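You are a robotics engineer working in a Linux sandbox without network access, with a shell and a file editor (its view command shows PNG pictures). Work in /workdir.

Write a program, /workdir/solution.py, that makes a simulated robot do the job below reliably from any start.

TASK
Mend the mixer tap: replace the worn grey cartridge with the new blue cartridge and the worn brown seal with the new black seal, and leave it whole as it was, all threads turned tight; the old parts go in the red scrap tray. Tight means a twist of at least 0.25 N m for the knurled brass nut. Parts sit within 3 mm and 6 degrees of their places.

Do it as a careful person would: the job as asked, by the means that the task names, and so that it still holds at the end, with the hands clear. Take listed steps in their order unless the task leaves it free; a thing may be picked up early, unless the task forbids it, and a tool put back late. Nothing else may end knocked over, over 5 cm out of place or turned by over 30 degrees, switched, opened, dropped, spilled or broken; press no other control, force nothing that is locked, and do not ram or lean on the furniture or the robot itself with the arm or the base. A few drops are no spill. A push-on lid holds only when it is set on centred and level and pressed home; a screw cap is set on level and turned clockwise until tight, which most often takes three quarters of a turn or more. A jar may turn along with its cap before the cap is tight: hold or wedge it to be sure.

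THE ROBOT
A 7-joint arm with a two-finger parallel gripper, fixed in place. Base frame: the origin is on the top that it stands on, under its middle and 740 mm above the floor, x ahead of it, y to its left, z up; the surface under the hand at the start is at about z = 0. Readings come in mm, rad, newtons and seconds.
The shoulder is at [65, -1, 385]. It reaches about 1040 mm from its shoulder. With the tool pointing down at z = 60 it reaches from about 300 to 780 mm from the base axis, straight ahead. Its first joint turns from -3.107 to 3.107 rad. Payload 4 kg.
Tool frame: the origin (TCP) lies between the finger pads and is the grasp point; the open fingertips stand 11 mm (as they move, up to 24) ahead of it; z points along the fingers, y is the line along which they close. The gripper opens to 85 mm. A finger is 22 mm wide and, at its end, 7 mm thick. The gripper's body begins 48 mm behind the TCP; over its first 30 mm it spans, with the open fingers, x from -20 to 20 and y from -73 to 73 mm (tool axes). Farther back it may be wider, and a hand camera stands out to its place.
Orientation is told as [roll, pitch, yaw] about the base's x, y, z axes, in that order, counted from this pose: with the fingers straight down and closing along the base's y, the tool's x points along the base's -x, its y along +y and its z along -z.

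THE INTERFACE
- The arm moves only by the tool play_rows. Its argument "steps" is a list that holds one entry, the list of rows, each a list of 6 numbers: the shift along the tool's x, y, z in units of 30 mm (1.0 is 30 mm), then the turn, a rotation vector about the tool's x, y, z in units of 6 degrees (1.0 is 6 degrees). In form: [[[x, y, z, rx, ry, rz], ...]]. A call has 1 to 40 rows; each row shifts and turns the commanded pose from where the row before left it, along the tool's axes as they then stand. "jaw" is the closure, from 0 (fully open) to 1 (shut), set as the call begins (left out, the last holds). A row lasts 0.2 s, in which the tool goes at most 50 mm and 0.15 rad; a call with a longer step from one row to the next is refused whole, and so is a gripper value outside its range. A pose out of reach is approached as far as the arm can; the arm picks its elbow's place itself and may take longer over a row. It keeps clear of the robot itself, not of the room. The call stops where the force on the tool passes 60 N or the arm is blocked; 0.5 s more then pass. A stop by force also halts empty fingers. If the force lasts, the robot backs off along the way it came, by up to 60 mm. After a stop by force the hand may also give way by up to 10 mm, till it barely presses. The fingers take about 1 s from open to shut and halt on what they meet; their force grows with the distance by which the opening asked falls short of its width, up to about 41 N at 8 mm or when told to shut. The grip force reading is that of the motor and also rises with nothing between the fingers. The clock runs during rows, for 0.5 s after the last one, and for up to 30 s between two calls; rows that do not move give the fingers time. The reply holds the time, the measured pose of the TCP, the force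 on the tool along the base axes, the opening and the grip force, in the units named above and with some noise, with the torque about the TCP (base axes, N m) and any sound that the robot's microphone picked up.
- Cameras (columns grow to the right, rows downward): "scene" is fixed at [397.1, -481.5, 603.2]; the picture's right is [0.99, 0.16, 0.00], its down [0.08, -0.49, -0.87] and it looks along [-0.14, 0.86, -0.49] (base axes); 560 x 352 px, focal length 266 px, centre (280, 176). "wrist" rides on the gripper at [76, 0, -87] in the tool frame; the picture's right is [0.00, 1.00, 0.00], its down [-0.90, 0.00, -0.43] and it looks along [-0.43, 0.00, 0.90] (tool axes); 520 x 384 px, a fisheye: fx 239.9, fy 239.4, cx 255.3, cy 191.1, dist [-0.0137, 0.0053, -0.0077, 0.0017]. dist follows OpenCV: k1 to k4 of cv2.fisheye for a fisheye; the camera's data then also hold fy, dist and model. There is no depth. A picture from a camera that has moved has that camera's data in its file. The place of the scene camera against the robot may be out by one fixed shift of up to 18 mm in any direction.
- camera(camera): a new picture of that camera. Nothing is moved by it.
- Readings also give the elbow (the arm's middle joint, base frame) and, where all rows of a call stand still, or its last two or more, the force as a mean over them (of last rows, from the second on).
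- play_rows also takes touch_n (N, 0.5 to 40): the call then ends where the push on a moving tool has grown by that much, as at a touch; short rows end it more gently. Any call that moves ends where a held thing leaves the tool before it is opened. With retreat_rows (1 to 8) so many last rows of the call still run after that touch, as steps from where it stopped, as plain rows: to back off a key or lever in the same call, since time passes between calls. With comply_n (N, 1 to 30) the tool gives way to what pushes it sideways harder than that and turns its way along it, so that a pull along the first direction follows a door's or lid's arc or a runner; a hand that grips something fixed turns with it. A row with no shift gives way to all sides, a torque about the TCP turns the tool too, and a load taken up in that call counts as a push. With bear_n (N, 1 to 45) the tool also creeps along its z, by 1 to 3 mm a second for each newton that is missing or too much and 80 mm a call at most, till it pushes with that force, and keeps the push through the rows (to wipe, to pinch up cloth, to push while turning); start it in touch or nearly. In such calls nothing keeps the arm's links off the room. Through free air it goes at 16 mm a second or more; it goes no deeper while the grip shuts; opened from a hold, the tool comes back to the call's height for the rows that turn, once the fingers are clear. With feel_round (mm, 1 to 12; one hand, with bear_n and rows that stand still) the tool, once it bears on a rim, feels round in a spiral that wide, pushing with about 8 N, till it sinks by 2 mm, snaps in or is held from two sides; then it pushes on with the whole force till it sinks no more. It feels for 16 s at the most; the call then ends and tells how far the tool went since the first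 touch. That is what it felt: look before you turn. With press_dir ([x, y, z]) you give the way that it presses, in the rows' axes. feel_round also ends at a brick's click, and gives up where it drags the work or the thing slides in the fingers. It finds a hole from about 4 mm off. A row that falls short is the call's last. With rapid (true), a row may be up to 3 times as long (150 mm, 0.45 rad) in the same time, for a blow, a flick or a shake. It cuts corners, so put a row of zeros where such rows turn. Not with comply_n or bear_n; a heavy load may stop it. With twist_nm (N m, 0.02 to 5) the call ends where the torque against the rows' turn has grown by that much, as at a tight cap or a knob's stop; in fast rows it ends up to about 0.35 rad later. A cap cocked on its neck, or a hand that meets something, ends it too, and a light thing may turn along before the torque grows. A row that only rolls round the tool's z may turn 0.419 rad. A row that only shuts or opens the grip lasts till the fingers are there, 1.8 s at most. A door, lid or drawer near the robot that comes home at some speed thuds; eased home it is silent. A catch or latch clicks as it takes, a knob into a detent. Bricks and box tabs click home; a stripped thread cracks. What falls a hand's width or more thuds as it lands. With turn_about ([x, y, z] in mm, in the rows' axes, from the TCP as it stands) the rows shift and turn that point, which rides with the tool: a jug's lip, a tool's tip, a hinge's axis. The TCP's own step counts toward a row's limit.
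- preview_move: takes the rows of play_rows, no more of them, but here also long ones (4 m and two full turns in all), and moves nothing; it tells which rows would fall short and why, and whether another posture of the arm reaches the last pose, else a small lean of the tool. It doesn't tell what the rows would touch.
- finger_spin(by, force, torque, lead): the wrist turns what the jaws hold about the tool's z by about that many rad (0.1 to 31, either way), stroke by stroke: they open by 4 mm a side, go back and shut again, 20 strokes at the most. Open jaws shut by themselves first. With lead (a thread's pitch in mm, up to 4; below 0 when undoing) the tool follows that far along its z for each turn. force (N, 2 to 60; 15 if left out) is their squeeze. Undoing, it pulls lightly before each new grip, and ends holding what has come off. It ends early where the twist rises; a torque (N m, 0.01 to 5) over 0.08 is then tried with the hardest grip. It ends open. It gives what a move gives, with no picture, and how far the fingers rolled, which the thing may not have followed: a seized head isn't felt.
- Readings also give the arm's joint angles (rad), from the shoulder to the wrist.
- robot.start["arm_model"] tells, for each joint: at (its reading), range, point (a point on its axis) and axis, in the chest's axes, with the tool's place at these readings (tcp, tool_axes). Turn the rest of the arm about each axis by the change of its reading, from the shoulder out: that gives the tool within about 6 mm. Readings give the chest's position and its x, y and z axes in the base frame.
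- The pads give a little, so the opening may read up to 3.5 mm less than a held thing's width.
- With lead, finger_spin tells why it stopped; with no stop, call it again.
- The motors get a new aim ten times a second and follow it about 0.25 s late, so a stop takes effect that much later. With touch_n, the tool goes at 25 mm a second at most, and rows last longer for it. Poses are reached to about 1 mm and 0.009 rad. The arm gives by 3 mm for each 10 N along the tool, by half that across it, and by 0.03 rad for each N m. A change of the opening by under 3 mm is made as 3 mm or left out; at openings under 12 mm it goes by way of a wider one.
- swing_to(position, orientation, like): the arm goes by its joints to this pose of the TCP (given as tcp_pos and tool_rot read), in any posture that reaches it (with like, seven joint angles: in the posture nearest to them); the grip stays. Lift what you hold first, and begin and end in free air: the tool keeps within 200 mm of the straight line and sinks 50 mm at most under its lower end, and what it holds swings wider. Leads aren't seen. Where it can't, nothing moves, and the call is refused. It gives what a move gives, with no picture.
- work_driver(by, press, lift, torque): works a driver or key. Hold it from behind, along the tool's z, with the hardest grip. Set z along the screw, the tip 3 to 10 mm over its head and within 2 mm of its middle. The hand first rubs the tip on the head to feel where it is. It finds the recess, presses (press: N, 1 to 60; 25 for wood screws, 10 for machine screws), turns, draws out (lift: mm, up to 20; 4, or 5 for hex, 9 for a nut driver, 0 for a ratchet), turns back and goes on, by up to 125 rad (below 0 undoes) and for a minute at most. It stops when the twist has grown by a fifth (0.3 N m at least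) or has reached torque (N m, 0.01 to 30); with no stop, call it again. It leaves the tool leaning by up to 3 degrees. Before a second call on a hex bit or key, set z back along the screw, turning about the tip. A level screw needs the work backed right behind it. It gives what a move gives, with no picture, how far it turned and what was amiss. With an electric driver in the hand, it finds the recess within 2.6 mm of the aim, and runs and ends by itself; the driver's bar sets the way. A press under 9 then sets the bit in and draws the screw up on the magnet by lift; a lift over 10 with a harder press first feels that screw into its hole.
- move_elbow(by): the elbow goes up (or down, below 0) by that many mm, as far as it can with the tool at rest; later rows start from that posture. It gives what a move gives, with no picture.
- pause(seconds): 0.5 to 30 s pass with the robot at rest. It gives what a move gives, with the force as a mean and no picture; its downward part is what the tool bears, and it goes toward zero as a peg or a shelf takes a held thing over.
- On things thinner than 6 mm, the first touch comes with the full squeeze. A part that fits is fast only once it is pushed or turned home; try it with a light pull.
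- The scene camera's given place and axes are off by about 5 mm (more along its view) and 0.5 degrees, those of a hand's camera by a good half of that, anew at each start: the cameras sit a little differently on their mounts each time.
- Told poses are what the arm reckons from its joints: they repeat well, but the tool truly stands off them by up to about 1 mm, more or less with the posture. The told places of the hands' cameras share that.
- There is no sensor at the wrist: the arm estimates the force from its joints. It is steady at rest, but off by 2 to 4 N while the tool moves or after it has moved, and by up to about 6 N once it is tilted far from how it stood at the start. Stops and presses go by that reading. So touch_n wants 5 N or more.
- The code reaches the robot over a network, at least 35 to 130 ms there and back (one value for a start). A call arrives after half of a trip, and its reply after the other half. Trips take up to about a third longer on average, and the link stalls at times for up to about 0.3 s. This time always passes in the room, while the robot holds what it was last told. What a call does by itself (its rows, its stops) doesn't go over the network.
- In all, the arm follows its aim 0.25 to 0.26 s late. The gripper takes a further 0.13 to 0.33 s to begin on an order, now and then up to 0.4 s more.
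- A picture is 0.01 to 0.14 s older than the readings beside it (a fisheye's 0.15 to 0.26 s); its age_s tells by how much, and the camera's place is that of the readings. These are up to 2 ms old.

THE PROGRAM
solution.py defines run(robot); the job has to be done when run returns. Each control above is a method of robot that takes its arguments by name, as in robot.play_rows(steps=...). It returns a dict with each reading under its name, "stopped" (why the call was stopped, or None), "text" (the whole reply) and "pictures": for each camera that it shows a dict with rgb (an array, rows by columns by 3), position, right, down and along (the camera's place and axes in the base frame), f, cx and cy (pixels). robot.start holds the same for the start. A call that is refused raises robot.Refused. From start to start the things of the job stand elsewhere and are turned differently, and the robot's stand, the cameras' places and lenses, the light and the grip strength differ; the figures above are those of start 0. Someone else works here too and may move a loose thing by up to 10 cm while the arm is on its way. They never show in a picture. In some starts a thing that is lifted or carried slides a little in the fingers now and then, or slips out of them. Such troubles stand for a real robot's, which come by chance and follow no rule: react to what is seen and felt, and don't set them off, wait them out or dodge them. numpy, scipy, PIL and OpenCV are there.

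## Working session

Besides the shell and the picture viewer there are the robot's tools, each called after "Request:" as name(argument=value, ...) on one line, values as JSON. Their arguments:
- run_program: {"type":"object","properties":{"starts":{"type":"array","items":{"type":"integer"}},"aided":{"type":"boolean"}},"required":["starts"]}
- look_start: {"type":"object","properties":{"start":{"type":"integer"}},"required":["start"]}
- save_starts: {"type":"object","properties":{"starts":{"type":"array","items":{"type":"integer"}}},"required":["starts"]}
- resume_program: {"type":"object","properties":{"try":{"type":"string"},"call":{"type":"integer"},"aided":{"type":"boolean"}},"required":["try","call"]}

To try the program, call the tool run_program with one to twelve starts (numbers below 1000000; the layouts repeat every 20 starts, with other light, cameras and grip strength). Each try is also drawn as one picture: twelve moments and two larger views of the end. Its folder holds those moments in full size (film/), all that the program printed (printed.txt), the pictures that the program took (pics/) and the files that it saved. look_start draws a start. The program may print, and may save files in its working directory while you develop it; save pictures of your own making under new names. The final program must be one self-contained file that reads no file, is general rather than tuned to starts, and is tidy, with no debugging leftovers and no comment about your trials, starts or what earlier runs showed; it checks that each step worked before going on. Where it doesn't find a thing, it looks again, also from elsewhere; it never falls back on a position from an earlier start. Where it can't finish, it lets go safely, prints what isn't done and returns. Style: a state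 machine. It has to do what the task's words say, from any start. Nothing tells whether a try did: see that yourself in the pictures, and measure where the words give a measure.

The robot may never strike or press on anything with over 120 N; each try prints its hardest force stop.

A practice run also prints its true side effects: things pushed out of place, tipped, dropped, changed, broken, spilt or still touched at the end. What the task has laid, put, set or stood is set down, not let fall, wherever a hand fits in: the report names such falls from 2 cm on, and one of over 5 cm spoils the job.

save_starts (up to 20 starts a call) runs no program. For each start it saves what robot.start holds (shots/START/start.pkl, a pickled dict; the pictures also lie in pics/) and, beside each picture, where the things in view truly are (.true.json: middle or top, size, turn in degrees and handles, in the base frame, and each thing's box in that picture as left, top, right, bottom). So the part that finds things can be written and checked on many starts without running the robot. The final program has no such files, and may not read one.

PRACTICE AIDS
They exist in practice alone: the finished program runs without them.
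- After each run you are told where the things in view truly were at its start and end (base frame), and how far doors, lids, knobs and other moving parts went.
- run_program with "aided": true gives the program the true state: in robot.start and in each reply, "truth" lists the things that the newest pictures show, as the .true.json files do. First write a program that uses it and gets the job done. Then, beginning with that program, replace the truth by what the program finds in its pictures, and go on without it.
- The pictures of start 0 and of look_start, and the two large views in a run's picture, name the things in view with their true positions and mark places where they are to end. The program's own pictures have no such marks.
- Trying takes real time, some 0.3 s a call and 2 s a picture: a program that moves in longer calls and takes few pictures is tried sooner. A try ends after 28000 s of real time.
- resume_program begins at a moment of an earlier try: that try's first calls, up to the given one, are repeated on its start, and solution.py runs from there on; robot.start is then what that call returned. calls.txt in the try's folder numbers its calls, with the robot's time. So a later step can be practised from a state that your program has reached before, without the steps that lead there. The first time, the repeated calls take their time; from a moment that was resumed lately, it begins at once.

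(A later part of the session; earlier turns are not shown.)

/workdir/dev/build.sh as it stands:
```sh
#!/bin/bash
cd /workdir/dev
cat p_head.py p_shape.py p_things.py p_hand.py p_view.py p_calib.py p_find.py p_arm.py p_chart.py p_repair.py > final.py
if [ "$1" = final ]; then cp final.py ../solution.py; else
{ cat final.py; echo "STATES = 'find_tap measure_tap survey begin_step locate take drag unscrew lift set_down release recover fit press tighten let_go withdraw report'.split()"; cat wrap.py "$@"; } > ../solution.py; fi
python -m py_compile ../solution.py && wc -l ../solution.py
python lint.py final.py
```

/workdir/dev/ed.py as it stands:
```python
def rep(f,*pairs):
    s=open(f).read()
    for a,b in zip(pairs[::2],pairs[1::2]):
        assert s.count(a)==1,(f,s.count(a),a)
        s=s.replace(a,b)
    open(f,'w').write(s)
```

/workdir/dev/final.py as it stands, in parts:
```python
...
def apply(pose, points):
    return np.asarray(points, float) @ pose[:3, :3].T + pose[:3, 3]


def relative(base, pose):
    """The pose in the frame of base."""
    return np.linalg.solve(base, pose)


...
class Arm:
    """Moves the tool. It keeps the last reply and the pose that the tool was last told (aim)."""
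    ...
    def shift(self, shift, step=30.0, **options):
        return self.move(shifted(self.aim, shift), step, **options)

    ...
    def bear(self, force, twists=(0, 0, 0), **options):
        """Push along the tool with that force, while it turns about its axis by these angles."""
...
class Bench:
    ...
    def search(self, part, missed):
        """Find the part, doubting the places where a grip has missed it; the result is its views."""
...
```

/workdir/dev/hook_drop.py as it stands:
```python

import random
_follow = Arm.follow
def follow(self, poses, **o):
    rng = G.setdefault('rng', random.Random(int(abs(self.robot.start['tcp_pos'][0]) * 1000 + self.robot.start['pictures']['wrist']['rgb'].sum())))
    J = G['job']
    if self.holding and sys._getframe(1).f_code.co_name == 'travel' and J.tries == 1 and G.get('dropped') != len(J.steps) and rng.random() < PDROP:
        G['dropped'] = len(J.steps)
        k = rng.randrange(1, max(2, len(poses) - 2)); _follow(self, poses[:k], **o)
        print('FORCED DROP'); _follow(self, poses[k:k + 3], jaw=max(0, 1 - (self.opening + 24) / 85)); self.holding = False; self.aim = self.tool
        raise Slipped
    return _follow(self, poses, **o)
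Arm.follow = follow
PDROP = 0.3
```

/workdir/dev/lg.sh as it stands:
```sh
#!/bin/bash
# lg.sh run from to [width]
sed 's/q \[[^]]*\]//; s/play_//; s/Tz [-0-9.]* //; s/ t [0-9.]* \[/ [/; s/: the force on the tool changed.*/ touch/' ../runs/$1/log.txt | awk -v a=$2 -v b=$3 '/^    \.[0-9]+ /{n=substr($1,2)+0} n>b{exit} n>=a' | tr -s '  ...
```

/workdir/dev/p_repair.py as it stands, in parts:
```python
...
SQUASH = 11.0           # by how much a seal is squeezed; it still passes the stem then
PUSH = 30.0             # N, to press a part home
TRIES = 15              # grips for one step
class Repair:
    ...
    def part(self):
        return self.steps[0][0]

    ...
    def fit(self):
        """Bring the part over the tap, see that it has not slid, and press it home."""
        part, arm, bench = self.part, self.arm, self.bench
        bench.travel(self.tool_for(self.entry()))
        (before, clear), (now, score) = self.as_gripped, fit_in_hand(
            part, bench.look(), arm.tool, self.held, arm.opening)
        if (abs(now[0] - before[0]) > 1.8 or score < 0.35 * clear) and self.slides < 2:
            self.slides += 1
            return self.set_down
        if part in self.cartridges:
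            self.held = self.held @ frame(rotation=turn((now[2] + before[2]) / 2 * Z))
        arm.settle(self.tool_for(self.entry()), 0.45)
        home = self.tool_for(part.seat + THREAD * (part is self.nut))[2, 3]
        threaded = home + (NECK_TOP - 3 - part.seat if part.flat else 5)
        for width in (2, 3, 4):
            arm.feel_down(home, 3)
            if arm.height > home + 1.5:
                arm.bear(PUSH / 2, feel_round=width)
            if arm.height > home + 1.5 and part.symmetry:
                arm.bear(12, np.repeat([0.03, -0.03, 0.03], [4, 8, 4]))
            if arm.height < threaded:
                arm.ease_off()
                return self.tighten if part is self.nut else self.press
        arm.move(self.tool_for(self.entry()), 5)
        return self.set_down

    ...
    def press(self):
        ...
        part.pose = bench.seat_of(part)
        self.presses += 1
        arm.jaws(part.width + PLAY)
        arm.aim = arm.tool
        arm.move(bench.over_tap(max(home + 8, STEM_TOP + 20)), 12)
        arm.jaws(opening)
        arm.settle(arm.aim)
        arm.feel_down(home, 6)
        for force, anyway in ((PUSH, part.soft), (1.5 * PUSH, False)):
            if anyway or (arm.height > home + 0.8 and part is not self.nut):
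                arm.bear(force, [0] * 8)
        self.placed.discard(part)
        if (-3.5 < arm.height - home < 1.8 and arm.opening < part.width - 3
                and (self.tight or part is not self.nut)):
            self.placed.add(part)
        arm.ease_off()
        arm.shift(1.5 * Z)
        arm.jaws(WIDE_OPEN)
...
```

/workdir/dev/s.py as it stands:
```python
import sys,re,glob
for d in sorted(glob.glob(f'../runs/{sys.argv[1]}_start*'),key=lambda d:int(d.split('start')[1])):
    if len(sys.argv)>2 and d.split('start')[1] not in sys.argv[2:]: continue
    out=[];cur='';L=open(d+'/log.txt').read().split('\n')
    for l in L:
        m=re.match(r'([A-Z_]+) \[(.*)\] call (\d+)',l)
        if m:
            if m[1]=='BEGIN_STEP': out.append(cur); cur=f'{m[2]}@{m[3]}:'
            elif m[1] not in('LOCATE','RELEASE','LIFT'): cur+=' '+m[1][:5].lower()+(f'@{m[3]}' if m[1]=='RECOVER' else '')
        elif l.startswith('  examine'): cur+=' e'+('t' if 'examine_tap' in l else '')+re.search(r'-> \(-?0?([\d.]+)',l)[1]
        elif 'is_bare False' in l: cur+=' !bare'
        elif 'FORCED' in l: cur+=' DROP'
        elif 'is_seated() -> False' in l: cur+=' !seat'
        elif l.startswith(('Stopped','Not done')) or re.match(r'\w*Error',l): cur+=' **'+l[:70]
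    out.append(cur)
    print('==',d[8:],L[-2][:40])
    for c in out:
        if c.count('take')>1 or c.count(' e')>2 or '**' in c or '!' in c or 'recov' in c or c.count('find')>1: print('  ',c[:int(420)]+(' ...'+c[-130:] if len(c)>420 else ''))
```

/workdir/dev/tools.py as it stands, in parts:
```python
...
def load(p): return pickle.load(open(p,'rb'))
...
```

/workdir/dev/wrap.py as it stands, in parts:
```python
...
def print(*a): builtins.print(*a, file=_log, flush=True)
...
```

```bash
cd /workdir/dev; ./lg.sh 087_start503 354 408 170 | grep "twist"; python - <<'E'
import re,glob,numpy as np,collections
out=[]
for f in sorted(glob.glob('/workdir/runs/0[78][237]_*/log.txt')):
    st=''
    for l in open(f):
        if re.match(r'[A-Z_]+ \[',l): st=l.split(' call')[0]
        m=re.search(r' F \[([^\]]*)\]',l)
        if m and 'bear_n' not in l:
            F=np.linalg.norm(eval('['+m.group(1)+']'))
            if F>24: out.append((round(F),f[14:26],st,re.sub(r' +',' ',l)[:130].strip()))
for o in sorted(out,reverse=True)[:14]: print(*o)
E
```

```text
 .360 11 {'twist_nm': 0.39} [ 0.4 -0.8 104.5] L0.2 F [1.9, 2.3, -1.0] w 44.5 
 .365 11 {'twist_nm': 0.39} [ 0.5 -0.3 103.9] L0.2 F [1.8, 1.1, 0.8] w 44.8 
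 .370 11 {'twist_nm': 0.39} [ 0.4 -0.4 102.9] L0.3 F [2.2, 0.1, -3.4] w 44.8 
 .375 11 {'twist_nm': 0.39} [ 0.4 -0.2 102.6] L0.2 F [0.3, 0.0, 1.4] w 44.8 
 .380 11 {'twist_nm': 0.39} [ 0.3 -0.7 101.6] L0.2 F [2.6, 2.1, -1.1] w 44.8 
 .385 11 {'twist_nm': 0.39} [ 0.4 -0.4 100.9] L0.2 F [2.1, 1.3, -0.9] w 44.8 
 .391 11 {'twist_nm': 0.39} [ 0.4 -0.7 100.3] L0.2 F [1.6, -0.2, -2.9] w 44.8 
 .397 11 {'twist_nm': 0.39} [ 0.5 -0.2 98.6] L0.2 F [-0.2, -0.7, -1.0] w 44.5 
 .402 11 {'twist_nm': 0.39} [ 0.6 0.3 98.3] L0.1 F [-1.1, 2.6, -1.7] w 44.5 stopped in row 3: the torque grew by the amount asked; the commanded p
 .407 15 {'twist_nm': 0.35} [ 0.5 -0.2 99.4] L0.2 F [-2.3, 3.6, -0.7] w 44.5 stopped in row 2: the torque grew by the amount asked; the commanded p
```

```bash
cd /workdir; cat > solution.py <<'E'
def run(robot):
    print(robot.start['text'].replace('\n', '; ')[:600])
E
```

```text
(no output)
```

Request:
resume_program(try="086_start503", call=292)

```text
start 503: the program ran to its end; ended at 409 s after 0 calls; force stops 1, the hardest at 60 N; side effects: wj tap seal is still touched; picture: runs/090_start503/film.png
truly, at the start (base frame, mm): new blue cartridge middle [314.0, 263.0, 40.0], turned -15.0 degrees; new black seal middle [258.0, 278.0, 8.0], turned -15.0 degrees; chrome shroud middle [487.0, 213.0, 87.0], turned -7.0 degrees; mixer handle middle [483.0, 181.0, 119.0], turned -7.0 degrees; red scrap tray top [673.0, 171.0, 4.0], turned -7.0 degrees
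truly, at the end (base frame, mm): new blue cartridge middle [487.0, 213.0, 89.0], turned -5.0 degrees; new black seal middle [487.0, 213.0, 87.0], turned -46.0 degrees; pressure ring middle [618.0, -25.0, 4.0], turned -6.0 degrees; chrome shroud middle [568.0, 62.0, 19.0], turned -1.0 degrees; mixer handle middle [373.0, 106.0, 13.0], turned 23.0 degrees; knurled brass nut middle [668.0, 49.0, 16.0], turned 0.0 degrees; worn grey cartridge middle [692.0, 168.0, 40.0], turned -8.0 degrees; worn brown seal middle [652.0, 188.0, 8.0], turned -9.0 degrees; red scrap tray top [674.0, 171.0, 4.0], turned -7.0 degrees; red scrap tray middle [674.0, 171.0, 8.0], turned -7.0 degrees; tap leaflet middle [513.0, 449.0, 133.0], turned 0.0 degrees; spares tray middle [285.0, 271.0, 8.0], turned -15.0 degrees
clock: 409.1; tcp_pos: [487.2, 212.7, 115.0]; tool_rot: [0.005, 0.002, 1.449]; ft_force: [-1.1, 1.0, 1.2]; mean force: [-5.1, -0.63, 16.1]; ft_torque: [0.08, -0.16, 0.0]; width: 22.1; finger_force: 16.6; joint angles: [0.389, 0.792, -0.108, 1.738, 0.127, 0.623, -2.26]; elbow: [338.9, 108.0, 681.1]; joints allow a turn about the tool's z of: [1.745, -6.109]; chest position: [-0.0, 0.0, 384.8]; chest axes: [[1.0, 0.0, 0.0], [0.0, 1.0, 0.0], [0.0, 0.0, 1.0]]; stops so far: 1, the hardest at 60 N; stopped in row 5: the force on the tool passed its limit at 60 N (the readings are from after the sto
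```

```bash
cd /workdir; cat > solution.py <<'E'
import cv2
def run(robot):
    def show(t, r): print(t, r['clock'], r['tcp_pos'], r['ft_force'], r['width'], r['finger_force'], r['stopped'])
    show('start', robot.start)
    show('30', robot.play_rows(steps=[[[0]*6]*8], bear_n=30))
    r = robot.camera(camera='wrist'); cv2.imwrite('z.png', cv2.resize(r['pictures']['wrist']['rgb'][130:330, 155:355, ::-1], None, fx=3, fy=3, interpolation=cv2.INTER_CUBIC))
    for f in (15, 20, 25, 30, 30, 45):
        show(f, robot.play_rows(steps=[[[0]*6]*8], bear_n=f))
E
```

```text
(no output)
```

Request:
resume_program(try="086_start503", call=291)

```text
start 503: the program ran to its end; ended at 422 s after 8 calls; force stops 1, the hardest at 60 N; side effects: wj tap seal is still touched; picture: runs/091_start503/film.png
truly, at the start (base frame, mm): new blue cartridge middle [314.0, 263.0, 40.0], turned -15.0 degrees; new black seal middle [258.0, 278.0, 8.0], turned -15.0 degrees; chrome shroud middle [487.0, 213.0, 87.0], turned -7.0 degrees; mixer handle middle [483.0, 181.0, 119.0], turned -7.0 degrees; red scrap tray top [673.0, 171.0, 4.0], turned -7.0 degrees
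truly, at the end (base frame, mm): new blue cartridge middle [487.0, 213.0, 89.0], turned -5.0 degrees; new black seal middle [487.0, 213.0, 87.0], turned -46.0 degrees; pressure ring middle [618.0, -25.0, 4.0], turned -6.0 degrees; chrome shroud middle [568.0, 62.0, 19.0], turned -1.0 degrees; mixer handle middle [373.0, 106.0, 13.0], turned 23.0 degrees; knurled brass nut middle [668.0, 49.0, 16.0], turned 0.0 degrees; worn grey cartridge middle [692.0, 168.0, 40.0], turned -8.0 degrees; worn brown seal middle [652.0, 188.0, 8.0], turned -9.0 degrees; red scrap tray top [674.0, 171.0, 4.0], turned -7.0 degrees; red scrap tray middle [674.0, 171.0, 8.0], turned -7.0 degrees; tap leaflet middle [513.0, 449.0, 133.0], turned 0.0 degrees; spares tray middle [285.0, 271.0, 8.0], turned -15.0 degrees
start 407.7 [486.7, 212.6, 114.6] [-1.7, 1.7, 0.3] 26.3 0.0 stopped in row 12: the force on the tool changed by as much as was asked; the commanded pose now lies on the row's line, as far along as the tool got
30 409.1 [487.2, 212.7, 115.0] [-1.1, 1.0, 1.2] 22.1 16.6 stopped in row 5: the force on the tool passed its limit at 60 N (the readings are from after the stop); the commanded pose is now the measured one
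15 411.3 [488.8, 212.9, 114.6] [-3.0, -2.2, 15.2] 26.9 1.3 None
20 413.4 [488.8, 212.9, 114.6] [-4.7, -2.4, 19.6] 26.9 2.2 None
25 415.6 [489.0, 212.9, 114.6] [-5.7, -3.4, 25.4] 27.2 3.1 None
30 417.8 [489.0, 212.9, 114.5] [-5.8, -4.1, 30.8] 27.2 3.9 None
30 419.9 [489.0, 213.0, 114.6] [-5.5, -3.7, 29.0] 27.2 4.3 None
45 422.1 [489.3, 212.9, 114.4] [-9.3, -5.6, 45.0] 27.7 7.7 None
```

```bash
cd /workdir; cat > solution.py <<'E'
def run(robot):
    def show(t, r): print(t, r['clock'], r['tcp_pos'], r['ft_force'], r.get('mean force'), r['width'], r['stopped'])
    for k in range(3):
        for f in (15, 30):
            show(f, robot.play_rows(steps=[[[0]*6]*8], bear_n=f))
        show('up', robot.play_rows(steps=[[[0,0,-0.1,0,0,0]]*3]))
E
```

```text
(no output)
```

Request:
resume_program(try="086_start503", call=291)

```text
start 503: the program ran to its end; ended at 425 s after 9 calls; force stops 0; side effects: wj tap seal is still touched; picture: runs/092_start503/film.png
truly, at the start (base frame, mm): new blue cartridge middle [314.0, 263.0, 40.0], turned -15.0 degrees; new black seal middle [258.0, 278.0, 8.0], turned -15.0 degrees; chrome shroud middle [487.0, 213.0, 87.0], turned -7.0 degrees; mixer handle middle [483.0, 181.0, 119.0], turned -7.0 degrees; red scrap tray top [673.0, 171.0, 4.0], turned -7.0 degrees
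truly, at the end (base frame, mm): new blue cartridge middle [487.0, 213.0, 89.0], turned -5.0 degrees; new black seal middle [487.0, 213.0, 87.0], turned -46.0 degrees; pressure ring middle [618.0, -25.0, 4.0], turned -6.0 degrees; chrome shroud middle [568.0, 62.0, 19.0], turned -1.0 degrees; mixer handle middle [373.0, 106.0, 13.0], turned 23.0 degrees; knurled brass nut middle [668.0, 49.0, 16.0], turned 0.0 degrees; worn grey cartridge middle [692.0, 168.0, 40.0], turned -8.0 degrees; worn brown seal middle [652.0, 188.0, 8.0], turned -9.0 degrees; red scrap tray top [674.0, 171.0, 4.0], turned -7.0 degrees; red scrap tray middle [674.0, 171.0, 8.0], turned -7.0 degrees; tap leaflet middle [513.0, 449.0, 133.0], turned 0.0 degrees; spares tray middle [285.0, 271.0, 8.0], turned -15.0 degrees
15 410.6 [488.7, 212.8, 114.7] [-3.1, -1.9, 14.4] [-3.62, -1.06, 13.89] 26.0 None
30 412.7 [488.9, 212.8, 114.6] [-6.2, -3.1, 30.9] [-5.78, -3.27, 28.4] 27.2 None
up 413.9 [488.7, 212.4, 115.0] [-0.3, 2.2, 1.3] None 25.5 stopped in row 2: the held thing left the tool; the commanded pose is now the measured one
15 416.1 [489.2, 212.3, 114.7] [-3.8, 0.2, 16.3] [-3.32, 0.49, 14.02] 26.3 None
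30 418.2 [489.5, 212.3, 114.3] [-5.5, -1.5, 29.6] [-5.92, -1.52, 28.58] 27.2 None
up 419.5 [489.1, 211.7, 114.8] [0.2, 2.3, 2.8] None 25.5 stopped in row 2: the held thing left the tool; the commanded pose is now the measured one
15 421.6 [489.3, 211.6, 114.5] [-1.9, 1.0, 14.0] [-1.89, 0.95, 13.89] 26.3 None
30 423.8 [489.7, 211.6, 114.3] [-5.2, -1.2, 29.5] [-4.99, -1.11, 28.47] 27.7 None
up 424.9 [489.4, 211.4, 114.6] [-2.4, -0.4, 14.3] None 26.3 None
```

```bash
cd /workdir/dev; python - <<'E'
from ed import rep
rep('p_repair.py','PUSH = 30.0             # N, to press a part home','PUSH = 15.0             # N; a push grows in such steps, so that it does not overshoot',
'arm.bear(PUSH / 2, feel_round=width)','arm.bear(PUSH, feel_round=width)',
'''        for force, anyway in ((PUSH, part.soft), (1.5 * PUSH, False)):
''','''        for force, anyway in ((PUSH, part.soft), (2 * PUSH, part.soft), (3 * PUSH, False)):
''')
E
grep -n PUSH p_*.py; cat hook_drop.py | tail -3; ./build.sh hook_drop.py
```

```text
p_repair.py:293:PUSH = 15.0             # N; a push grows in such steps, so that it does not overshoot
p_repair.py:726:                arm.bear(PUSH, feel_round=width)
p_repair.py:771:        for force, anyway in ((PUSH, part.soft), (2 * PUSH, part.soft), (3 * PUSH, False)):
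    return _follow(self, poses, **o)
Arm.follow = follow
PDROP = 0.3
2089 ../solution.py
unused globals set()
unused attrs set()
long lines []
```

Request:
run_program(starts=[446,447,448,449,452,455,458,464], aided=true)

```text
start 446: the program ran to its end; ended at 1300 s after 853 calls; force stops 0; side effects: none; picture: runs/093_start446/film.png
truly, at the start (base frame, mm): new blue cartridge middle [426.0, 22.0, 40.0], turned -30.0 degrees; new black seal middle [376.0, 51.0, 8.0], turned -30.0 degrees; chrome shroud middle [540.0, 164.0, 87.0], turned -4.0 degrees; mixer handle middle [538.0, 132.0, 119.0], turned -4.0 degrees; red scrap tray top [728.0, 131.0, 4.0], turned -4.0 degrees; spares tray middle [400.0, 37.0, 8.0], turned -30.0 degrees
truly, at the end (base frame, mm): chrome shroud middle [539.0, 163.0, 87.0], turned -3.0 degrees; mixer handle middle [538.0, 132.0, 119.0], turned -4.0 degrees; worn grey cartridge middle [762.0, 143.0, 19.0], turned 133.0 degrees; worn brown seal middle [712.0, 149.0, 8.0], turned -5.0 degrees; red scrap tray top [731.0, 134.0, 4.0], turned -5.0 degrees; red scrap tray middle [731.0, 134.0, 8.0], turned -5.0 degrees
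left 0

start 447: the program ran to its end; ended at 1073 s after 736 calls; force stops 0; side effects: none; picture: runs/093_start447/film.png
truly, at the start (base frame, mm): new blue cartridge middle [318.0, 236.0, 40.0], turned -13.0 degrees; new black seal middle [262.0, 249.0, 8.0], turned -13.0 degrees; chrome shroud middle [514.0, 246.0, 87.0], turned -4.0 degrees; mixer handle middle [512.0, 215.0, 119.0], turned -4.0 degrees; red scrap tray top [702.0, 214.0, 4.0], turned -4.0 degrees; tap leaflet middle [451.0, 499.0, 133.0], turned 15.0 degrees; basin mixer box middle [42.0, 538.0, 30.0], turned -1.0 degrees; spares tray middle [289.0, 243.0, 8.0], turned -13.0 degrees
truly, at the end (base frame, mm): pressure ring middle [421.0, 254.0, 4.0], turned -94.0 degrees; chrome shroud middle [515.0, 247.0, 87.0], turned -4.0 degrees; mixer handle middle [511.0, 215.0, 119.0], turned -4.0 degrees; worn grey cartridge middle [728.0, 203.0, 40.0], turned -4.0 degrees; worn brown seal middle [690.0, 226.0, 8.0], turned -165.0 degrees; red scrap tray top [713.0, 216.0, 4.0], turned -3.0 degrees; red scrap tray middle [713.0, 216.0, 8.0], turned -3.0 degrees
left 0

start 448: the program ran to its end; ended at 1320 s after 899 calls; force stops 0; side effects: wj scrap was pushed out of place; picture: runs/093_start448/film.png
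truly, at the start (base frame, mm): new blue cartridge middle [302.0, 243.0, 40.0], turned 9.0 degrees; new black seal middle [245.0, 234.0, 8.0], turned 9.0 degrees; chrome shroud middle [352.0, 434.0, 87.0], turned 39.0 degrees; mixer handle middle [372.0, 410.0, 119.0], turned 39.0 degrees; red scrap tray top [512.0, 539.0, 4.0], turned 39.0 degrees; tap leaflet middle [109.0, 607.0, 133.0], turned 32.0 degrees; basin mixer box middle [-192.0, 327.0, 30.0], turned 42.0 degrees
truly, at the end (base frame, mm): chrome shroud middle [351.0, 435.0, 87.0], turned 48.0 degrees; mixer handle middle [372.0, 410.0, 119.0], turned 38.0 degrees; worn grey cartridge middle [577.0, 590.0, 19.0], turned -139.0 degrees; worn brown seal middle [516.0, 574.0, 8.0], turned 27.0 degrees; red scrap tray top [560.0, 591.0, 4.0], turned 20.0 degrees; red scrap tray middle [560.0, 591.0, 8.0], turned 20.0 degrees
left 0

start 449: the program ran to its end; ended at 843 s after 562 calls; force stops 0; side effects: wj tap shroud on the floor; picture: runs/093_start449/film.png
truly, at the start (base frame, mm): new blue cartridge middle [132.0, 354.0, 40.0], turned 9.0 degrees; new black seal middle [75.0, 345.0, 8.0], turned 9.0 degrees; chrome shroud middle [204.0, 538.0, 87.0], turned 42.0 degrees; mixer handle middle [226.0, 515.0, 119.0], turned 42.0 degrees; red scrap tray top [358.0, 651.0, 4.0], turned 42.0 degrees; spares tray middle [102.0, 349.0, 8.0], turned 9.0 degrees; tap leaflet middle [69.0, 727.0, 133.0], turned 56.0 degrees
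truly, at the end (base frame, mm): new blue cartridge middle [132.0, 354.0, 40.0], turned 9.0 degrees; new black seal middle [75.0, 345.0, 8.0], turned 9.0 degrees; mixer handle middle [373.0, 503.0, 13.0], turned 108.0 degrees; knurled brass nut middle [204.0, 538.0, 85.0], turned 42.0 degrees; worn grey cartridge middle [204.0, 538.0, 89.0], turned 42.0 degrees; red scrap tray top [358.0, 651.0, 4.0], turned 42.0 degrees; spares tray middle [102.0, 349.0, 8.0], turned 9.0 degrees; basin mixer box middle [-333.0, 400.0, 30.0], turned 45.0 degrees
left 13

start 452: the program ran to its end; ended at 1035 s after 702 calls; force stops 0; side effects: none; picture: runs/093_start452/film.png
truly, at the start (base frame, mm): new blue cartridge middle [302.0, 248.0, 40.0], turned 27.0 degrees; new black seal middle [250.0, 222.0, 8.0], turned 27.0 degrees; chrome shroud middle [486.0, 328.0, 87.0], turned 5.0 degrees; mixer handle middle [489.0, 297.0, 119.0], turned 5.0 degrees; red scrap tray top [677.0, 326.0, 4.0], turned 5.0 degrees
truly, at the end (base frame, mm): chrome shroud middle [486.0, 327.0, 87.0], turned 174.0 degrees; mixer handle middle [490.0, 297.0, 119.0], turned 6.0 degrees; worn grey cartridge middle [709.0, 316.0, 22.0], turned 140.0 degrees; worn brown seal middle [656.0, 336.0, 8.0], turned 8.0 degrees; red scrap tray top [678.0, 326.0, 4.0], turned 6.0 degrees; red scrap tray middle [678.0, 326.0, 8.0], turned 6.0 degrees
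left 0

start 455: the program ran to its end; ended at 1112 s after 692 calls; force stops 0; side effects: none; picture: runs/093_start455/film.png
truly, at the start (base frame, mm): new blue cartridge middle [170.0, -235.0, 40.0], turned -69.0 degrees; new black seal middle [150.0, -181.0, 8.0], turned -69.0 degrees; chrome shroud middle [401.0, -294.0, 87.0], turned -51.0 degrees; mixer handle middle [376.0, -313.0, 119.0], turned -51.0 degrees; red scrap tray top [504.0, -454.0, 4.0], turned -51.0 degrees; spares tray middle [160.0, -207.0, 8.0], turned -69.0 degrees; red scrap tray middle [504.0, -454.0, 8.0], turned -51.0 degrees; tap leaflet middle [509.0, -138.0, 133.0], turned -55.0 degrees
truly, at the end (base frame, mm): chrome shroud middle [400.0, -294.0, 87.0], turned -52.0 degrees; mixer handle middle [376.0, -313.0, 119.0], turned -51.0 degrees; worn grey cartridge middle [514.0, -486.0, 19.0], turned 55.0 degrees; worn brown seal middle [496.0, -425.0, 8.0], turned -48.0 degrees; red scrap tray top [504.0, -455.0, 4.0], turned -51.0 degrees; red scrap tray middle [504.0, -455.0, 8.0], turned -51.0 degrees
left 0

start 458: the program ran to its end; ended at 1353 s after 817 calls; force stops 0; side effects: none; picture: runs/093_start458/film.png
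truly, at the start (base frame, mm): new blue cartridge middle [352.0, 211.0, 40.0], turned 39.0 degrees; new black seal middle [307.0, 174.0, 8.0], turned 39.0 degrees; chrome shroud middle [526.0, 240.0, 87.0], turned 0.0 degrees; mixer handle middle [526.0, 209.0, 119.0], turned 0.0 degrees; red scrap tray top [716.0, 221.0, 4.0], turned 0.0 degrees; tap leaflet middle [436.0, 518.0, 133.0], turned -7.0 degrees; spares tray middle [329.0, 192.0, 8.0], turned 39.0 degrees
truly, at the end (base frame, mm): chrome shroud middle [526.0, 241.0, 87.0], turned -123.0 degrees; mixer handle middle [525.0, 209.0, 119.0], turned -1.0 degrees; worn grey cartridge middle [725.0, 242.0, 19.0], turned 55.0 degrees; worn brown seal middle [696.0, 232.0, 8.0], turned -1.0 degrees; red scrap tray top [717.0, 220.0, 4.0], turned 0.0 degrees; red scrap tray middle [717.0, 220.0, 8.0], turned 0.0 degrees
left 0

start 464: the program ran to its end; ended at 987 s after 662 calls; force stops 0; side effects: none; picture: runs/093_start464/film.png
truly, at the start (base frame, mm): new blue cartridge middle [610.0, 397.0, 40.0], turned -137.0 degrees; new black seal middle [652.0, 437.0, 8.0], turned -137.0 degrees; chrome shroud middle [526.0, 194.0, 87.0], turned -131.0 degrees; mixer handle middle [503.0, 215.0, 119.0], turned -131.0 degrees; red scrap tray top [386.0, 65.0, 4.0], turned -131.0 degrees; tap leaflet middle [759.0, 108.0, 133.0], turned -142.0 degrees; red scrap tray middle [386.0, 65.0, 8.0], turned -131.0 degrees
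truly, at the end (base frame, mm): chrome shroud middle [527.0, 194.0, 87.0], turned 165.0 degrees; mixer handle middle [503.0, 214.0, 119.0], turned -130.0 degrees; worn grey cartridge middle [393.0, 112.0, 40.0], turned -161.0 degrees; worn brown seal middle [381.0, 80.0, 21.0], turned 149.0 degrees; red scrap tray top [376.0, 74.0, 4.0], turned -132.0 degrees; red scrap tray middle [376.0, 74.0, 8.0], turned -132.0 degrees
left 0
```

```bash
cd /workdir/dev; ./build.sh final >/dev/null; python s.py 093 | cut -c1-260; grep -B3 -A1 FORCESTOP ../runs/093*/log.txt | cut -c1-230 | head -20
```

```text
== 093_start446 The tap is mended.
   nut@89: take unscr set_d DROP recov@147 e.63
   worn cartridge@213: take set_d DROP recov@225 e.00 e.28 take set_d e.32 take set_d e.38
   new cartridge@304: e.38 take fit DROP recov@322 !seat et.04 e.29 take set_d e.38 take fit press
   new seal@401: e.62 take fit DROP recov@418 e.50 take fit press
   nut@502: e.63 take fit DROP recov@520 e.46 take set_d e.64 take fit tight press
   handle@677: e.48 take fit DROP recov@694 !seat et.09 e.00 e.15 e.00 e.37 take set_d e.30 take set_d e.64 take fit press
== 093_start447 The tap is mended.
   nut@88: take unscr set_d DROP recov@144 e.42
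   pressure ring@167: take set_d DROP recov@181 e.38 take set_d e.58
   worn seal@222: take set_d DROP recov@239 e.39 take set_d recov@270 e.39 take set_d e.37
   new cartridge@331: e.35 take fit DROP recov@350 e.34 take set_d e.42 take set_d e.38 take fit press
   new seal@450: e.61 take fit DROP recov@467 e.44 take fit press
== 093_start448 The tap is mended.
   pressure ring@150: take set_d DROP recov@167 e.62
   worn cartridge@208: take set_d DROP recov@221 e.23 take set_d e.25
   new cartridge@267: e.35 take fit DROP recov@286 !seat et.02 e.31 take set_d e.31 take set_d e.36 take fit press
   pressure ring@428: !seat et.09 e.62 take fit DROP recov@453 !seat et.09 e.56 take fit press
   nut@501: e.59 take fit DROP recov@518 !seat et.04 e.48 take fit tight press
   shroud@620: e.37 take fit DROP recov@637 !seat et.12 e.19 e.00 e.10 e.12 e.00 e.21 take set_d e.38 take fit press
   handle@780: e.56 take fit DROP recov@799 !seat et.11 e.61 take fit press
== 093_start449 Not done: shroud set aside; nut set asid
   shroud@69: take set_d DROP recov@82 e.00 e.00 e.14 e.00 e.00 e.00 e.00 e.00 e.00 e.00 e.00 e.00 e.00 e.00 e.00 e.00 e.00 take e.00 e.00 e.00 e.00 e.00 e.09 e.00 e.00 e.09 e.00 e.00 e.08 e.00 e.00 e.00 e.00 e.00 e.00 e.00 e.00 **Stopped: the shroud is not to
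== 093_start452 The tap is mended.
   handle@39: take set_d DROP recov@54 e.53
   nut@91: take unscr set_d DROP recov@145 e.60
   worn seal@186: take set_d DROP recov@205 e.38 take set_d e.36
   worn cartridge@240: take set_d DROP recov@256 e.24 take set_d e.27 take set_d e.32
   shroud@523: e.39 take fit DROP recov@540 !seat et.14 e.21 take set_d e.17 take set_d e.35 take fit press
== 093_start455 The tap is mended.
   nut@86: take unscr recov@139 take unscr set_d e.59
   worn cartridge@257: take set_d DROP recov@269 e.21 take set_d e.39
   new seal@355: e.61 take set_d DROP recov@370 e.62 take fit press
   nut@449: e.63 take fit DROP recov@467 e.60 take fit tight press
   handle@589: e.55 take fit DROP recov@607 e.56 take set_d e.33 take fit press
== 093_start458 The tap is mended.
   shroud@64: take set_d recov@76 e.48
   worn seal@183: take recov@196 !seat et.33 take set_d e.37
   worn cartridge@229: take set_d DROP recov@243 e.00 e.28 take set_d e.34
   new cartridge@295: e.32 take fit DROP recov@314 !seat et.02 e.29 take set_d e.28 take set_d e.33 take fit set_d e.32 take fit press
   new seal@466: e.55 take fit DROP recov@483 e.46 take set_d e.54 take fit press
   shroud@676: e.51 take set_d e.21 take set_d e.33 take fit press
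== 093_start464 The tap is mended.
   handle@38: take set_d DROP recov@50 e.52
   shroud@63: take set_d DROP recov@75 e.33
   nut@88: take unscr set_d DROP recov@146 e.64
   worn seal@184: take set_d DROP recov@203 e.29 take set_d e.27
   pressure ring@373: e.54 take fit DROP recov@390 e.56 take fit press
   shroud@514: e.32 take fit DROP recov@531 !seat et.13 e.35 take fit set_d e.34 take fit press
```

```bash
cd /workdir/dev; grep -n "^[A-Z_]* \[pressure ring\]" ../runs/093_start447/log.txt | tail -6; a=$(grep "^BEGIN_STEP \[pressure ring\]" ../runs/093_start447/log.txt | tail -1 | sed 's/.*call \([0-9]*\).*/\1/'); ./lg.sh 093_start447 $a $((a+45)) 170
```

```text
700:LOCATE [pressure ring] call 519 t 759.7
708:TAKE [pressure ring] call 526 t 766.8
718:LIFT [pressure ring] call 534 t 779.4
722:FIT [pressure ring] call 536 t 780.1
733:PRESS [pressure ring] call 545 t 793.9
741:LOCATE [pressure ring] call 552 t 804.0
 .520 1 {'jaw': 0.0} [ 0.5 0. 170.3] L0.2 F [-0.8, -2.0, -0.1] w 84.7 
 .521 7 [ 122.5 -194.9 89.8] L0.3 F [-2.1, -0.9, -0.6] w 84.7 
 .522 1 [ 122.3 -195.9 89.4] L0.3 F [-1.7, -0.5, -0.5] w 84.7 
 .524 3 [ 122.9 -291.4 89.8] L0.4 F [-1.1, -0.8, -1.3] w 84.7 
 .525 1 [ 122.8 -291. 89.5] L0.3 F [-1.2, -0.8, -1.5] w 84.7 
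 examine(pressure ring) -> (0.56 <[ 121.5 -281.9 0. ] tilt 0 yaw -1>) p526 0.9s
 truth - mine [0.3 0.5 8.5] tilt 176 yaw -8.0 -4
TAKE [pressure ring] call 526 t 766.8
 choose_grip() -> Grip<[ 121.5 -281.9 23.9] tilt 180 yaw -14> w35+14.0 up[0. 0. 1.] p526 0.1s
 .527 1 {'jaw': 0.42} [ 122.9 -291. 89.5] L0.3 F [-1.2, -0.9, -1.5] w 48.6 
 .528 10 [ 122.8 -280.6 62.9] L0.2 F [-0.8, -1.3, -0.5] w 48.6 
 .529 move_ {'by': 300} [ 122.5 -280.7 63. ] L0.2 F [-0.3, -1.1, 0.0] w 48.6 out of reach, approached as far as the arm can: row 1
 .530 swing [ 121.6 -281.8 63.8] L0.2 F [-0.4, -0.9, 0.8] w 48.6 
 .531 1 [ 121.5 -281.9 63.7] L0.2 F [-0.3, -0.8, 0.7] w 48.6 
 L[take] pressure ring 0.52 <[ 121.7 -281.4 0. ] tilt 0 yaw -0>
 .533 9 {'touch_n': 12} [ 121.2 -281.8 24.3] L0.2 F [-0.6, -1.5, 0.5] w 48.6 
 .534 1 {'jaw': 1.0} [ 121.3 -281.9 24.6] L0.2 F [-0.6, -1.5, 0.9] w 34.3 
LIFT [pressure ring] call 534 t 779.4
 .535 1 [ 121.3 -281.9 24.6] L0.2 F [-0.5, -1.4, 0.7] w 34.3 
 T [ 121.8 -282.4 4. ] tilt 180 yaw -6.0 [0.0, 7.0]
 fit_in_hand() -> ([0.3, 0.29, 0.0] 0.44) p536 0.1s
FIT [pressure ring] call 536 t 780.1
 .537 25 [ -0.4 0.4 156.9] L0.1 F [-1.6, -1.2, -0.2] w 34.3 
 .538 1 [ -0.3 0.1 157.4] L0.2 F [-1.5, -1.5, -0.3] w 34.3 
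 T [ -0.5 -0.6 136. ] tilt 180 yaw -83.0 [133.0, 140.0]
 fit_in_hand() -> ([0.11, -0.12, 0.0] 0.35) p539 0.1s
 .540 1 [ 0.7 -0.2 155.7] L0.1 F [-1.0, -0.9, -0.5] w 34.3 
 .541 1 [ 0.1 1.2 155.4] L0.2 F [-0.8, -0.9, -0.8] w 34.3 
 .542 1 [ -0.6 -0.2 157. ] L0.4 F [-1.2, -0.5, -1.2] w 34.3 
 .543 1 [ 0.4 1. 156.6] L0.1 F [-1.6, -0.6, -1.3] w 34.3 
 .544 15 {'touch_n': 10} [ 0.7 1.1 115.3] L0.0 F [-2.0, -2.5, 6.8] w 34.3 
 .545 1 [ 0.7 1.1 115.3] L0.0 F [-0.4, -1.6, 1.5] w 34.3 
PRESS [pressure ring] call 545 t 793.9
 .546 1 {'jaw': 0.42} [ 0.7 1.1 115.3] L0.0 F [-0.7, -1.5, 1.0] w 49.3 
 .547 3 [ -0.8 -0.2 145.4] L0.1 F [-0.6, -1.6, -1.1] w 49.3 
 .548 1 {'jaw': 0.67} [ -0.6 -0.3 145.6] L0.1 F [-0.5, -1.5, -1.4] w 28.0 
 .549 10 {'touch_n': 10} [ -0.5 -0.8 121.5] L0.0 F [-1.7, -2.4, 0.4] w 28.0 stopped in row 10 touch
 .550 1 [ -0.2 -0.8 122.3] L0.1 F [-1.3, -2.1, -0.9] w 28.0 
 .551 1 {'jaw': 0.0} [ -0.2 -0.8 122.3] L0.1 F [-1.3, -2.1, -0.9] w 85.0 
 .552 4 [ -0.2 -0.1 170.3] L0.2 F [-0.7, -1.7, -2.5] w 85.0 
LOCATE [pressure ring] call 552 t 804.0
 .553 1 {'jaw': 0.0} [ -0. -0.1 170.5] L0.2 F [-0.6, -1.7, -2.2] w 85.0 
 .554 move_ {'by': 300} [ 0.1 -0. 170.5] L0.1 F [-1.1, -1.5, -2.1] w 85.0 out of reach, approached as far as the arm can: row 1
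 .555 swing [ 0.5 0. 169.9] L0.2 F [-2.4, -1.5, -1.4] w 85.0 
 .556 1 [ 0.3 0. 169.6] L0.1 F [-2.4, -1.6, -1.3] w 85.0 
 T [ 0.4 0.4 95. ] tilt 180 yaw -83.0 [91.0, 98.0]
 L[is_seated] pressure ring 0.34 <[ 0.4 0. 92.1] tilt 0 yaw -0>
 is_seated() -> True p557 0.1s
The pressure ring is fitted.
BEGIN_STEP [nut] call 557 t 808.2
LOCATE [nut] call 557 t 808.2
 .558 1 {'jaw': 0.0} [ 0.3 0. 169.6] L0.1 F [-2.4, -1.5, -1.4] w 85.0 
 .559 5 [102.9 38.1 99.7] L0.0 F [-1.8, -1.7, -0.1] w 84.7 
 .560 1 [102.8 38.2 99.9] L0.1 F [-1.7, -1.7, 0.1] w 85.0 
 T [103.6 -46.1 24. ] tilt 26 yaw 18.0 [-3.0, 51.0]
 .562 3 [102.7 -56.4 100. ] L0.2 F [-0.8, -1.6, -0.2] w 85.0 
 .563 1 [103.3 -57.3 100.2] L0.1 F [-0.7, -1.8, -0.2] w 85.0 
 T [103.6 -46.1 24. ] tilt 26 yaw 18.0 [-3.0, 51.0]
 follow(scrap tray) -> 1.01 p564 3.2s
```

View /workdir/runs/093_start447/film.png

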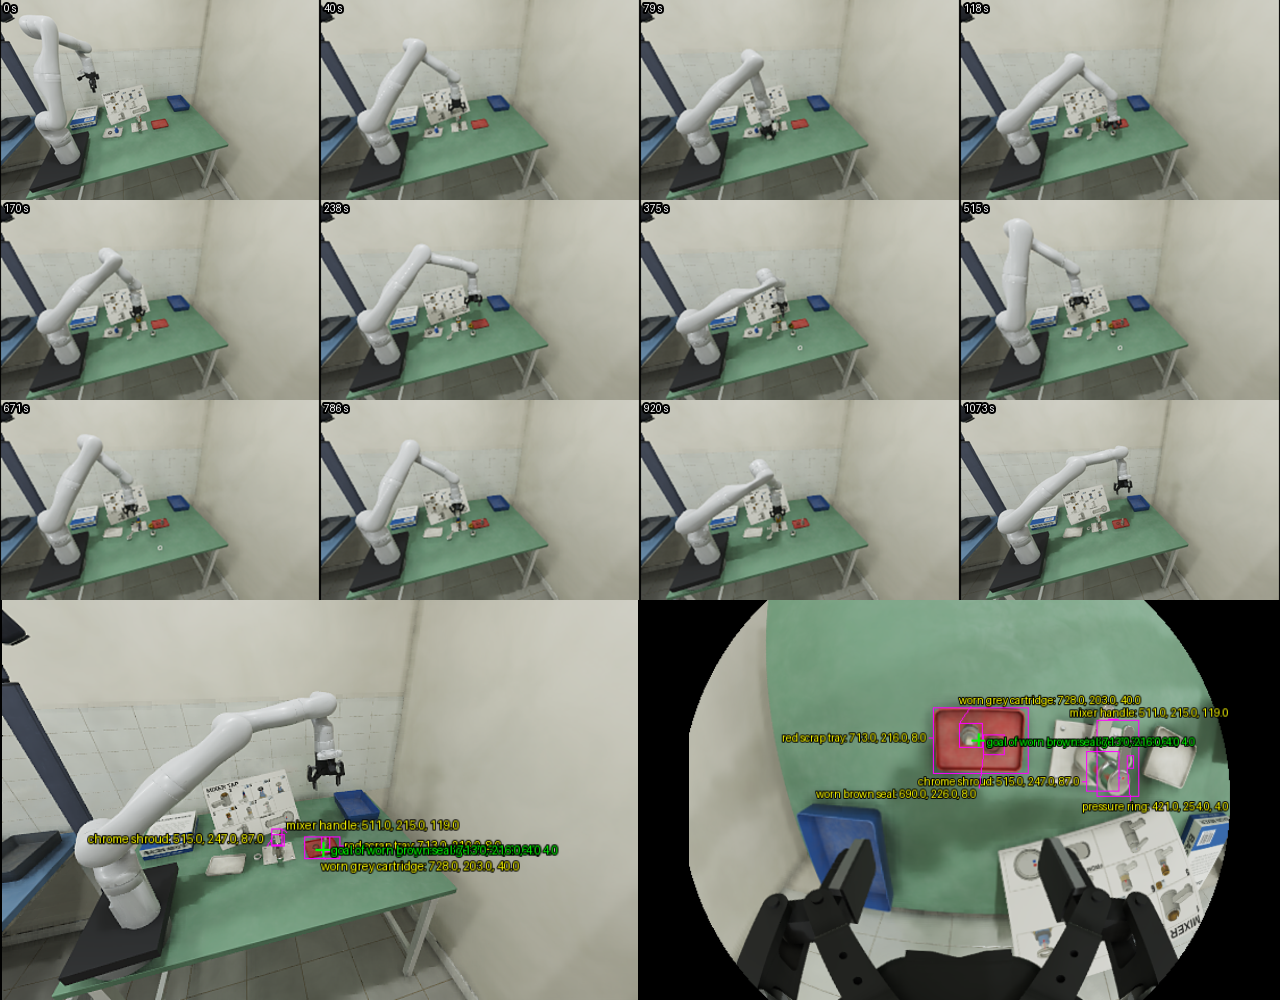

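```bash
cd /workdir/dev; cat > q2.py <<'E'
import sys,glob,re,numpy as np
from tools import load
from final import *
np.set_printoptions(precision=0,suppress=True)
d,name,a=sys.argv[1],sys.argv[2],int(sys.argv[3]); last=None
for n in sorted(int(re.findall(r'p(\d+)\.pkl',f)[0]) for f in glob.glob(f'../runs/{d}/p*.pkl')):
    if n<a: continue
    p=load(f'../runs/{d}/p{n}.pkl')
    for t in p['truth'] or []:
        if name in t['name'] and 'centre' in t:
            s=(str(t['centre']),t['tilt'],t['yaw'])
            if s!=last: print(n,apply(np.linalg.inv(p['tap']),t['centre']) if p['tap'] is not None else '',*s)
            last=s
E
python q2.py 093_start447 ring 536;  ./lg.sh 093_start447 565 605 170
```

```text
536 [ 122. -282.    4.] [617.0, -43.0, 4.0] 180 -6.0
539 [ -1.  -1. 136.] [513.0, 246.0, 136.0] 180 -83.0
557 [ 0.  0. 95.] [514.0, 247.0, 95.0] 180 -83.0
578 [-1.  0. 94.] [513.0, 247.0, 94.0] 180 -85.0
586 [-1.  0. 95.] [513.0, 247.0, 95.0] 180 -81.0
589 [-93.   1.   4.] [421.0, 254.0, 4.0] 0 -94.0
 .565 12 [ 62.8 -45.8 100. ] L0.1 F [-1.9, -1.8, -1.0] w 85.0 
 .566 1 [ 63.5 -45.9 100. ] L0.1 F [-2.1, -1.5, -1.4] w 84.7 
 T [103.6 -46.1 24. ] tilt 26 yaw 18.0 [-3.0, 51.0]
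 .568 3 [143.9 -46.4 99.5] L0.2 F [-1.7, -0.7, -1.2] w 84.7 
 .569 1 [143.4 -46.6 99.8] L0.1 F [-1.4, -0.8, -1.3] w 85.0 
 T [103.6 -46.1 24. ] tilt 26 yaw 18.0 [-3.0, 51.0]
 examine(nut) -> (0.44 <[110.5 -45.8 9.3] tilt 26 yaw -90>) p570 7.4s
 truth - mine [ 0.1 -0.1 0.3] tilt 26 yaw 18.0 -94
TAKE [nut] call 570 t 823.6
 choose_grip() -> Grip<[ 97.2 -46.5 36.3] tilt 153 yaw -119> w45+14.0 up[0. 0. 1.] p570 0.2s
 .571 1 {'jaw': 0.31} [143.5 -46.5 99.8] L0.1 F [-1.4, -0.9, -1.3] w 59.1 
 .572 21 [ 80.1 -49.1 73.8] L27.2 F [1.8, -4.6, 5.2] w 58.8 
 .573 1 [ 80.5 -48.8 73.1] L27.1 F [3.2, -5.3, 5.9] w 58.8 
 .574 1 [ 80. -48.6 73.5] L26.9 F [4.5, -5.3, 6.0] w 58.8 
 .575 1 [ 80.2 -48.7 73.4] L27.3 F [5.3, -6.1, 7.1] w 58.8 
 .576 1 [ 80.3 -49.2 73.1] L27.2 F [5.7, -5.9, 6.8] w 58.8 
 .577 1 [ 80.2 -49.1 72.9] L27.2 F [5.0, -7.7, 9.7] w 58.8 
 T [103.6 -46.1 24. ] tilt 26 yaw 18.0 [-3.0, 51.0]
 L[take] nut 0.52 <[110.9 -45.2 9.3] tilt 26 yaw -88>
 .579 9 {'touch_n': 12} [ 97.8 -47.9 36.6] L26.9 F [3.7, -9.2, 10.2] w 59.1 
 .580 1 [ 97.9 -48.3 37. ] L27.3 F [3.5, -10.8, 8.7] w 59.1 
 .581 1 [ 97.8 -48.2 36.7] L27.1 F [4.6, -11.9, 9.3] w 59.1 
 .582 1 [ 97.9 -48. 36.8] L27.0 F [4.9, -13.9, 10.6] w 59.1 
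 .583 1 [ 98. -48.1 36.9] L27.3 F [5.2, -15.7, 10.5] w 58.8 
 .584 1 {'jaw': 1.0} [ 99.3 -43.9 37.7] L27.5 F [-0.1, -6.5, 16.2] w 44.1 
LIFT [nut] call 584 t 843.9
 .585 1 [100.2 -44.3 37.9] L28.1 F [12.6, -17.0, 12.7] w 44.1 
 T [106.6 -44.9 24. ] tilt 26 yaw 19.0 [-3.0, 51.0]
 fit_in_hand() -> ([2.8, 0.68, 0.0] 0.43) p586 0.1s
FIT [nut] call 586 t 844.6
 .587 16 [ -7.5 9.9 152.8] L1.9 F [-2.0, -1.3, -0.2] w 44.1 
 .588 1 [ -7.6 9.9 152.4] L1.9 F [-1.9, -1.4, -0.1] w 44.1 
 T [ -7.1 7.9 138. ] tilt 4 yaw 49.0 [120.0, 156.0]
 fit_in_hand() -> ([2.06, -0.16, 0.0] 0.43) p589 0.1s
 .590 1 [ -1.5 1.4 160.4] L0.1 F [-1.4, -2.4, -1.3] w 44.1 
 .591 1 [ 0.4 -0.4 162.2] L0.0 F [-1.8, -2.3, -1.2] w 44.1 
 .592 1 [ -0.1 -1.5 162.7] L0.0 F [-1.7, -2.3, -1.2] w 44.1 
 .593 1 [ -0.4 -0.1 162.6] L0.0 F [-1.5, -3.2, -0.7] w 44.1 
 .594 20 {'touch_n': 10} [ 0.6 -0.4 121.7] L0.5 F [-0.3, -2.1, -0.9] w 44.1 stopped in row 17 touch
 .595 7 {'touch_n': 10} [ 0.3 -0.1 121.7] L0.2 F [-1.1, -2.5, -0.2] w 44.1 stopped in row 4 touch
 .596 3 {'bear_n': 15.0, 'feel_round': 2} [ 0.2 3. 105.8] L0.7 F [-1.4, -1.3, 0.7] w 44.1 the tool went since the first touch: [-0.1, 2.9, -15.9] | stopped in row 3: it s
TIGHTEN [nut] call 596 t 864.1
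 .597 1 {'jaw': 0.31} [ 0.3 3. 105.8] L0.7 F [-1.3, -1.3, 0.8] w 59.1 
 .598 8 [ -0.5 3.3 105.9] L0.7 F [-1.4, -1.4, 0.2] w 59.1 
 .599 1 [ 0.1 0.8 104.6] L0.7 F [-1.6, -1.2, 0.3] w 59.1 
 .600 1 [ -0.3 0.1 105.7] L0.2 F [-1.5, -1.2, 0.3] w 59.1 
 .601 1 {'jaw': 1.0} [ 0.1 0.1 105.9] L0.2 F [-1.4, -1.3, 0.6] w 44.1 
 .602 11 {'twist_nm': 0.39} [ 0.5 -0.3 104.8] L0.2 F [0.8, -1.6, 0.6] w 44.1 
 .603 1 {'jaw': 0.31} [ 0.5 -0.2 104.8] L0.2 F [-0.1, -1.0, 0.7] w 59.1 
 .604 8 [ -0. -0.1 104.6] L0.2 F [0.1, -0.9, -1.2] w 59.1 
 .605 1 [ 0.5 -0.1 104.5] L0.1 F [-0.1, -1.4, -1.0] w 59.1 
```

```bash
cd /workdir/dev; ./build.sh final >/dev/null; python - >> ../solution.py <<'E'
from tools import load
p=load('../runs/093_start447/p586.pkl'); print('TAP = np.array(',p['tap'].tolist(),')')
E
cat >> ../solution.py <<'E'
np.set_printoptions(precision=0, suppress=True)
def run(robot):
    arm = Arm(robot); pics = []
    def show(t):
        r = robot.camera(camera='wrist'); pics.append(r['pictures']['wrist']['rgb'][:, :, ::-1])
        print(t, arm.reply['clock'], relative(TAP, arm.tool)[:3, 3], arm.reply['ft_force'], [(apply(np.linalg.inv(TAP), x['centre']), x['tilt'], x['yaw']) for x in r['truth'] if 'ring' in x['name'] or 'blue' in x['name']])
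    print(robot.start['text'].split('\n')[-2:])
    show('0')
    arm.reply = robot.pause(seconds=5); show('wait')
    for k in range(4):
        arm.shift(18 * Z); show(k)
    cv2.imwrite('z.png', np.vstack([np.hstack(pics[:3]), np.hstack(pics[3:])]))
E
```

```text
(no output)
```

Request:
resume_program(try="093_start447", call=586, aided=true)

```text
start 447: the program ran to its end; ended at 853 s after 11 calls; force stops 0; side effects: wj tap nut is still touched; picture: runs/094_start447/film.png
truly, at the start (base frame, mm): new blue cartridge middle [318.0, 236.0, 40.0], turned -13.0 degrees; new black seal middle [262.0, 249.0, 8.0], turned -13.0 degrees; chrome shroud middle [514.0, 246.0, 87.0], turned -4.0 degrees; mixer handle middle [512.0, 215.0, 119.0], turned -4.0 degrees; red scrap tray top [702.0, 214.0, 4.0], turned -4.0 degrees; tap leaflet middle [451.0, 499.0, 133.0], turned 15.0 degrees; basin mixer box middle [42.0, 538.0, 30.0], turned -1.0 degrees; spares tray middle [289.0, 243.0, 8.0], turned -13.0 degrees
truly, at the end (base frame, mm): new blue cartridge middle [512.0, 247.0, 91.0], turned 176.0 degrees; new black seal middle [512.0, 247.0, 89.0], turned 39.0 degrees; pressure ring middle [510.0, 247.0, 107.0], turned -63.0 degrees; chrome shroud middle [605.0, 100.0, 19.0], turned -4.0 degrees; mixer handle middle [428.0, 152.0, 13.0], turned 146.0 degrees; knurled brass nut middle [607.0, 201.0, 89.0], turned 20.0 degrees; worn grey cartridge middle [728.0, 203.0, 40.0], turned -4.0 degrees; red scrap tray top [713.0, 216.0, 4.0], turned -3.0 degrees; red scrap tray middle [713.0, 216.0, 8.0], turned -3.0 degrees; tap leaflet middle [451.0, 499.0, 133.0], turned 15.0 degrees; spares tray middle [289.0, 243.0, 8.0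], turned -13.0 degrees
['taken']
0 844.6 [100. -44.  37.] [4.3, -7.8, 14.2] [(array([ 0.,  0., 89.]), 0, 177.0), (array([-1.,  0., 95.]), 180, -81.0)]
wait 850.2 [100. -44.  37.] [8.4, -9.7, 8.1] [(array([ 0.,  0., 89.]), 0, 177.0), (array([-1.,  0., 95.]), 180, -81.0)]
0 851.0 [ 96. -45.  45.] [10.2, -8.0, -5.6] [(array([-2.,  0., 90.]), 4, 176.0), (array([-3.,  1., 96.]), 174, -81.0)]
1 851.8 [ 93. -39.  65.] [4.0, -2.8, 0.3] [(array([-2.,  0., 91.]), 4, 176.0), (array([ -6.,   0., 107.]), 146, -68.0)]
2 852.5 [ 90. -39.  83.] [2.5, -2.4, -1.1] [(array([-2.,  0., 91.]), 4, 176.0), (array([ -8.,   1., 118.]), 133, -75.0)]
3 853.3 [ 90. -39. 101.] [1.1, -1.5, -0.8] [(array([-2.,  0., 91.]), 4, 176.0), (array([ -4.,   0., 107.]), 154, -63.0)]
```

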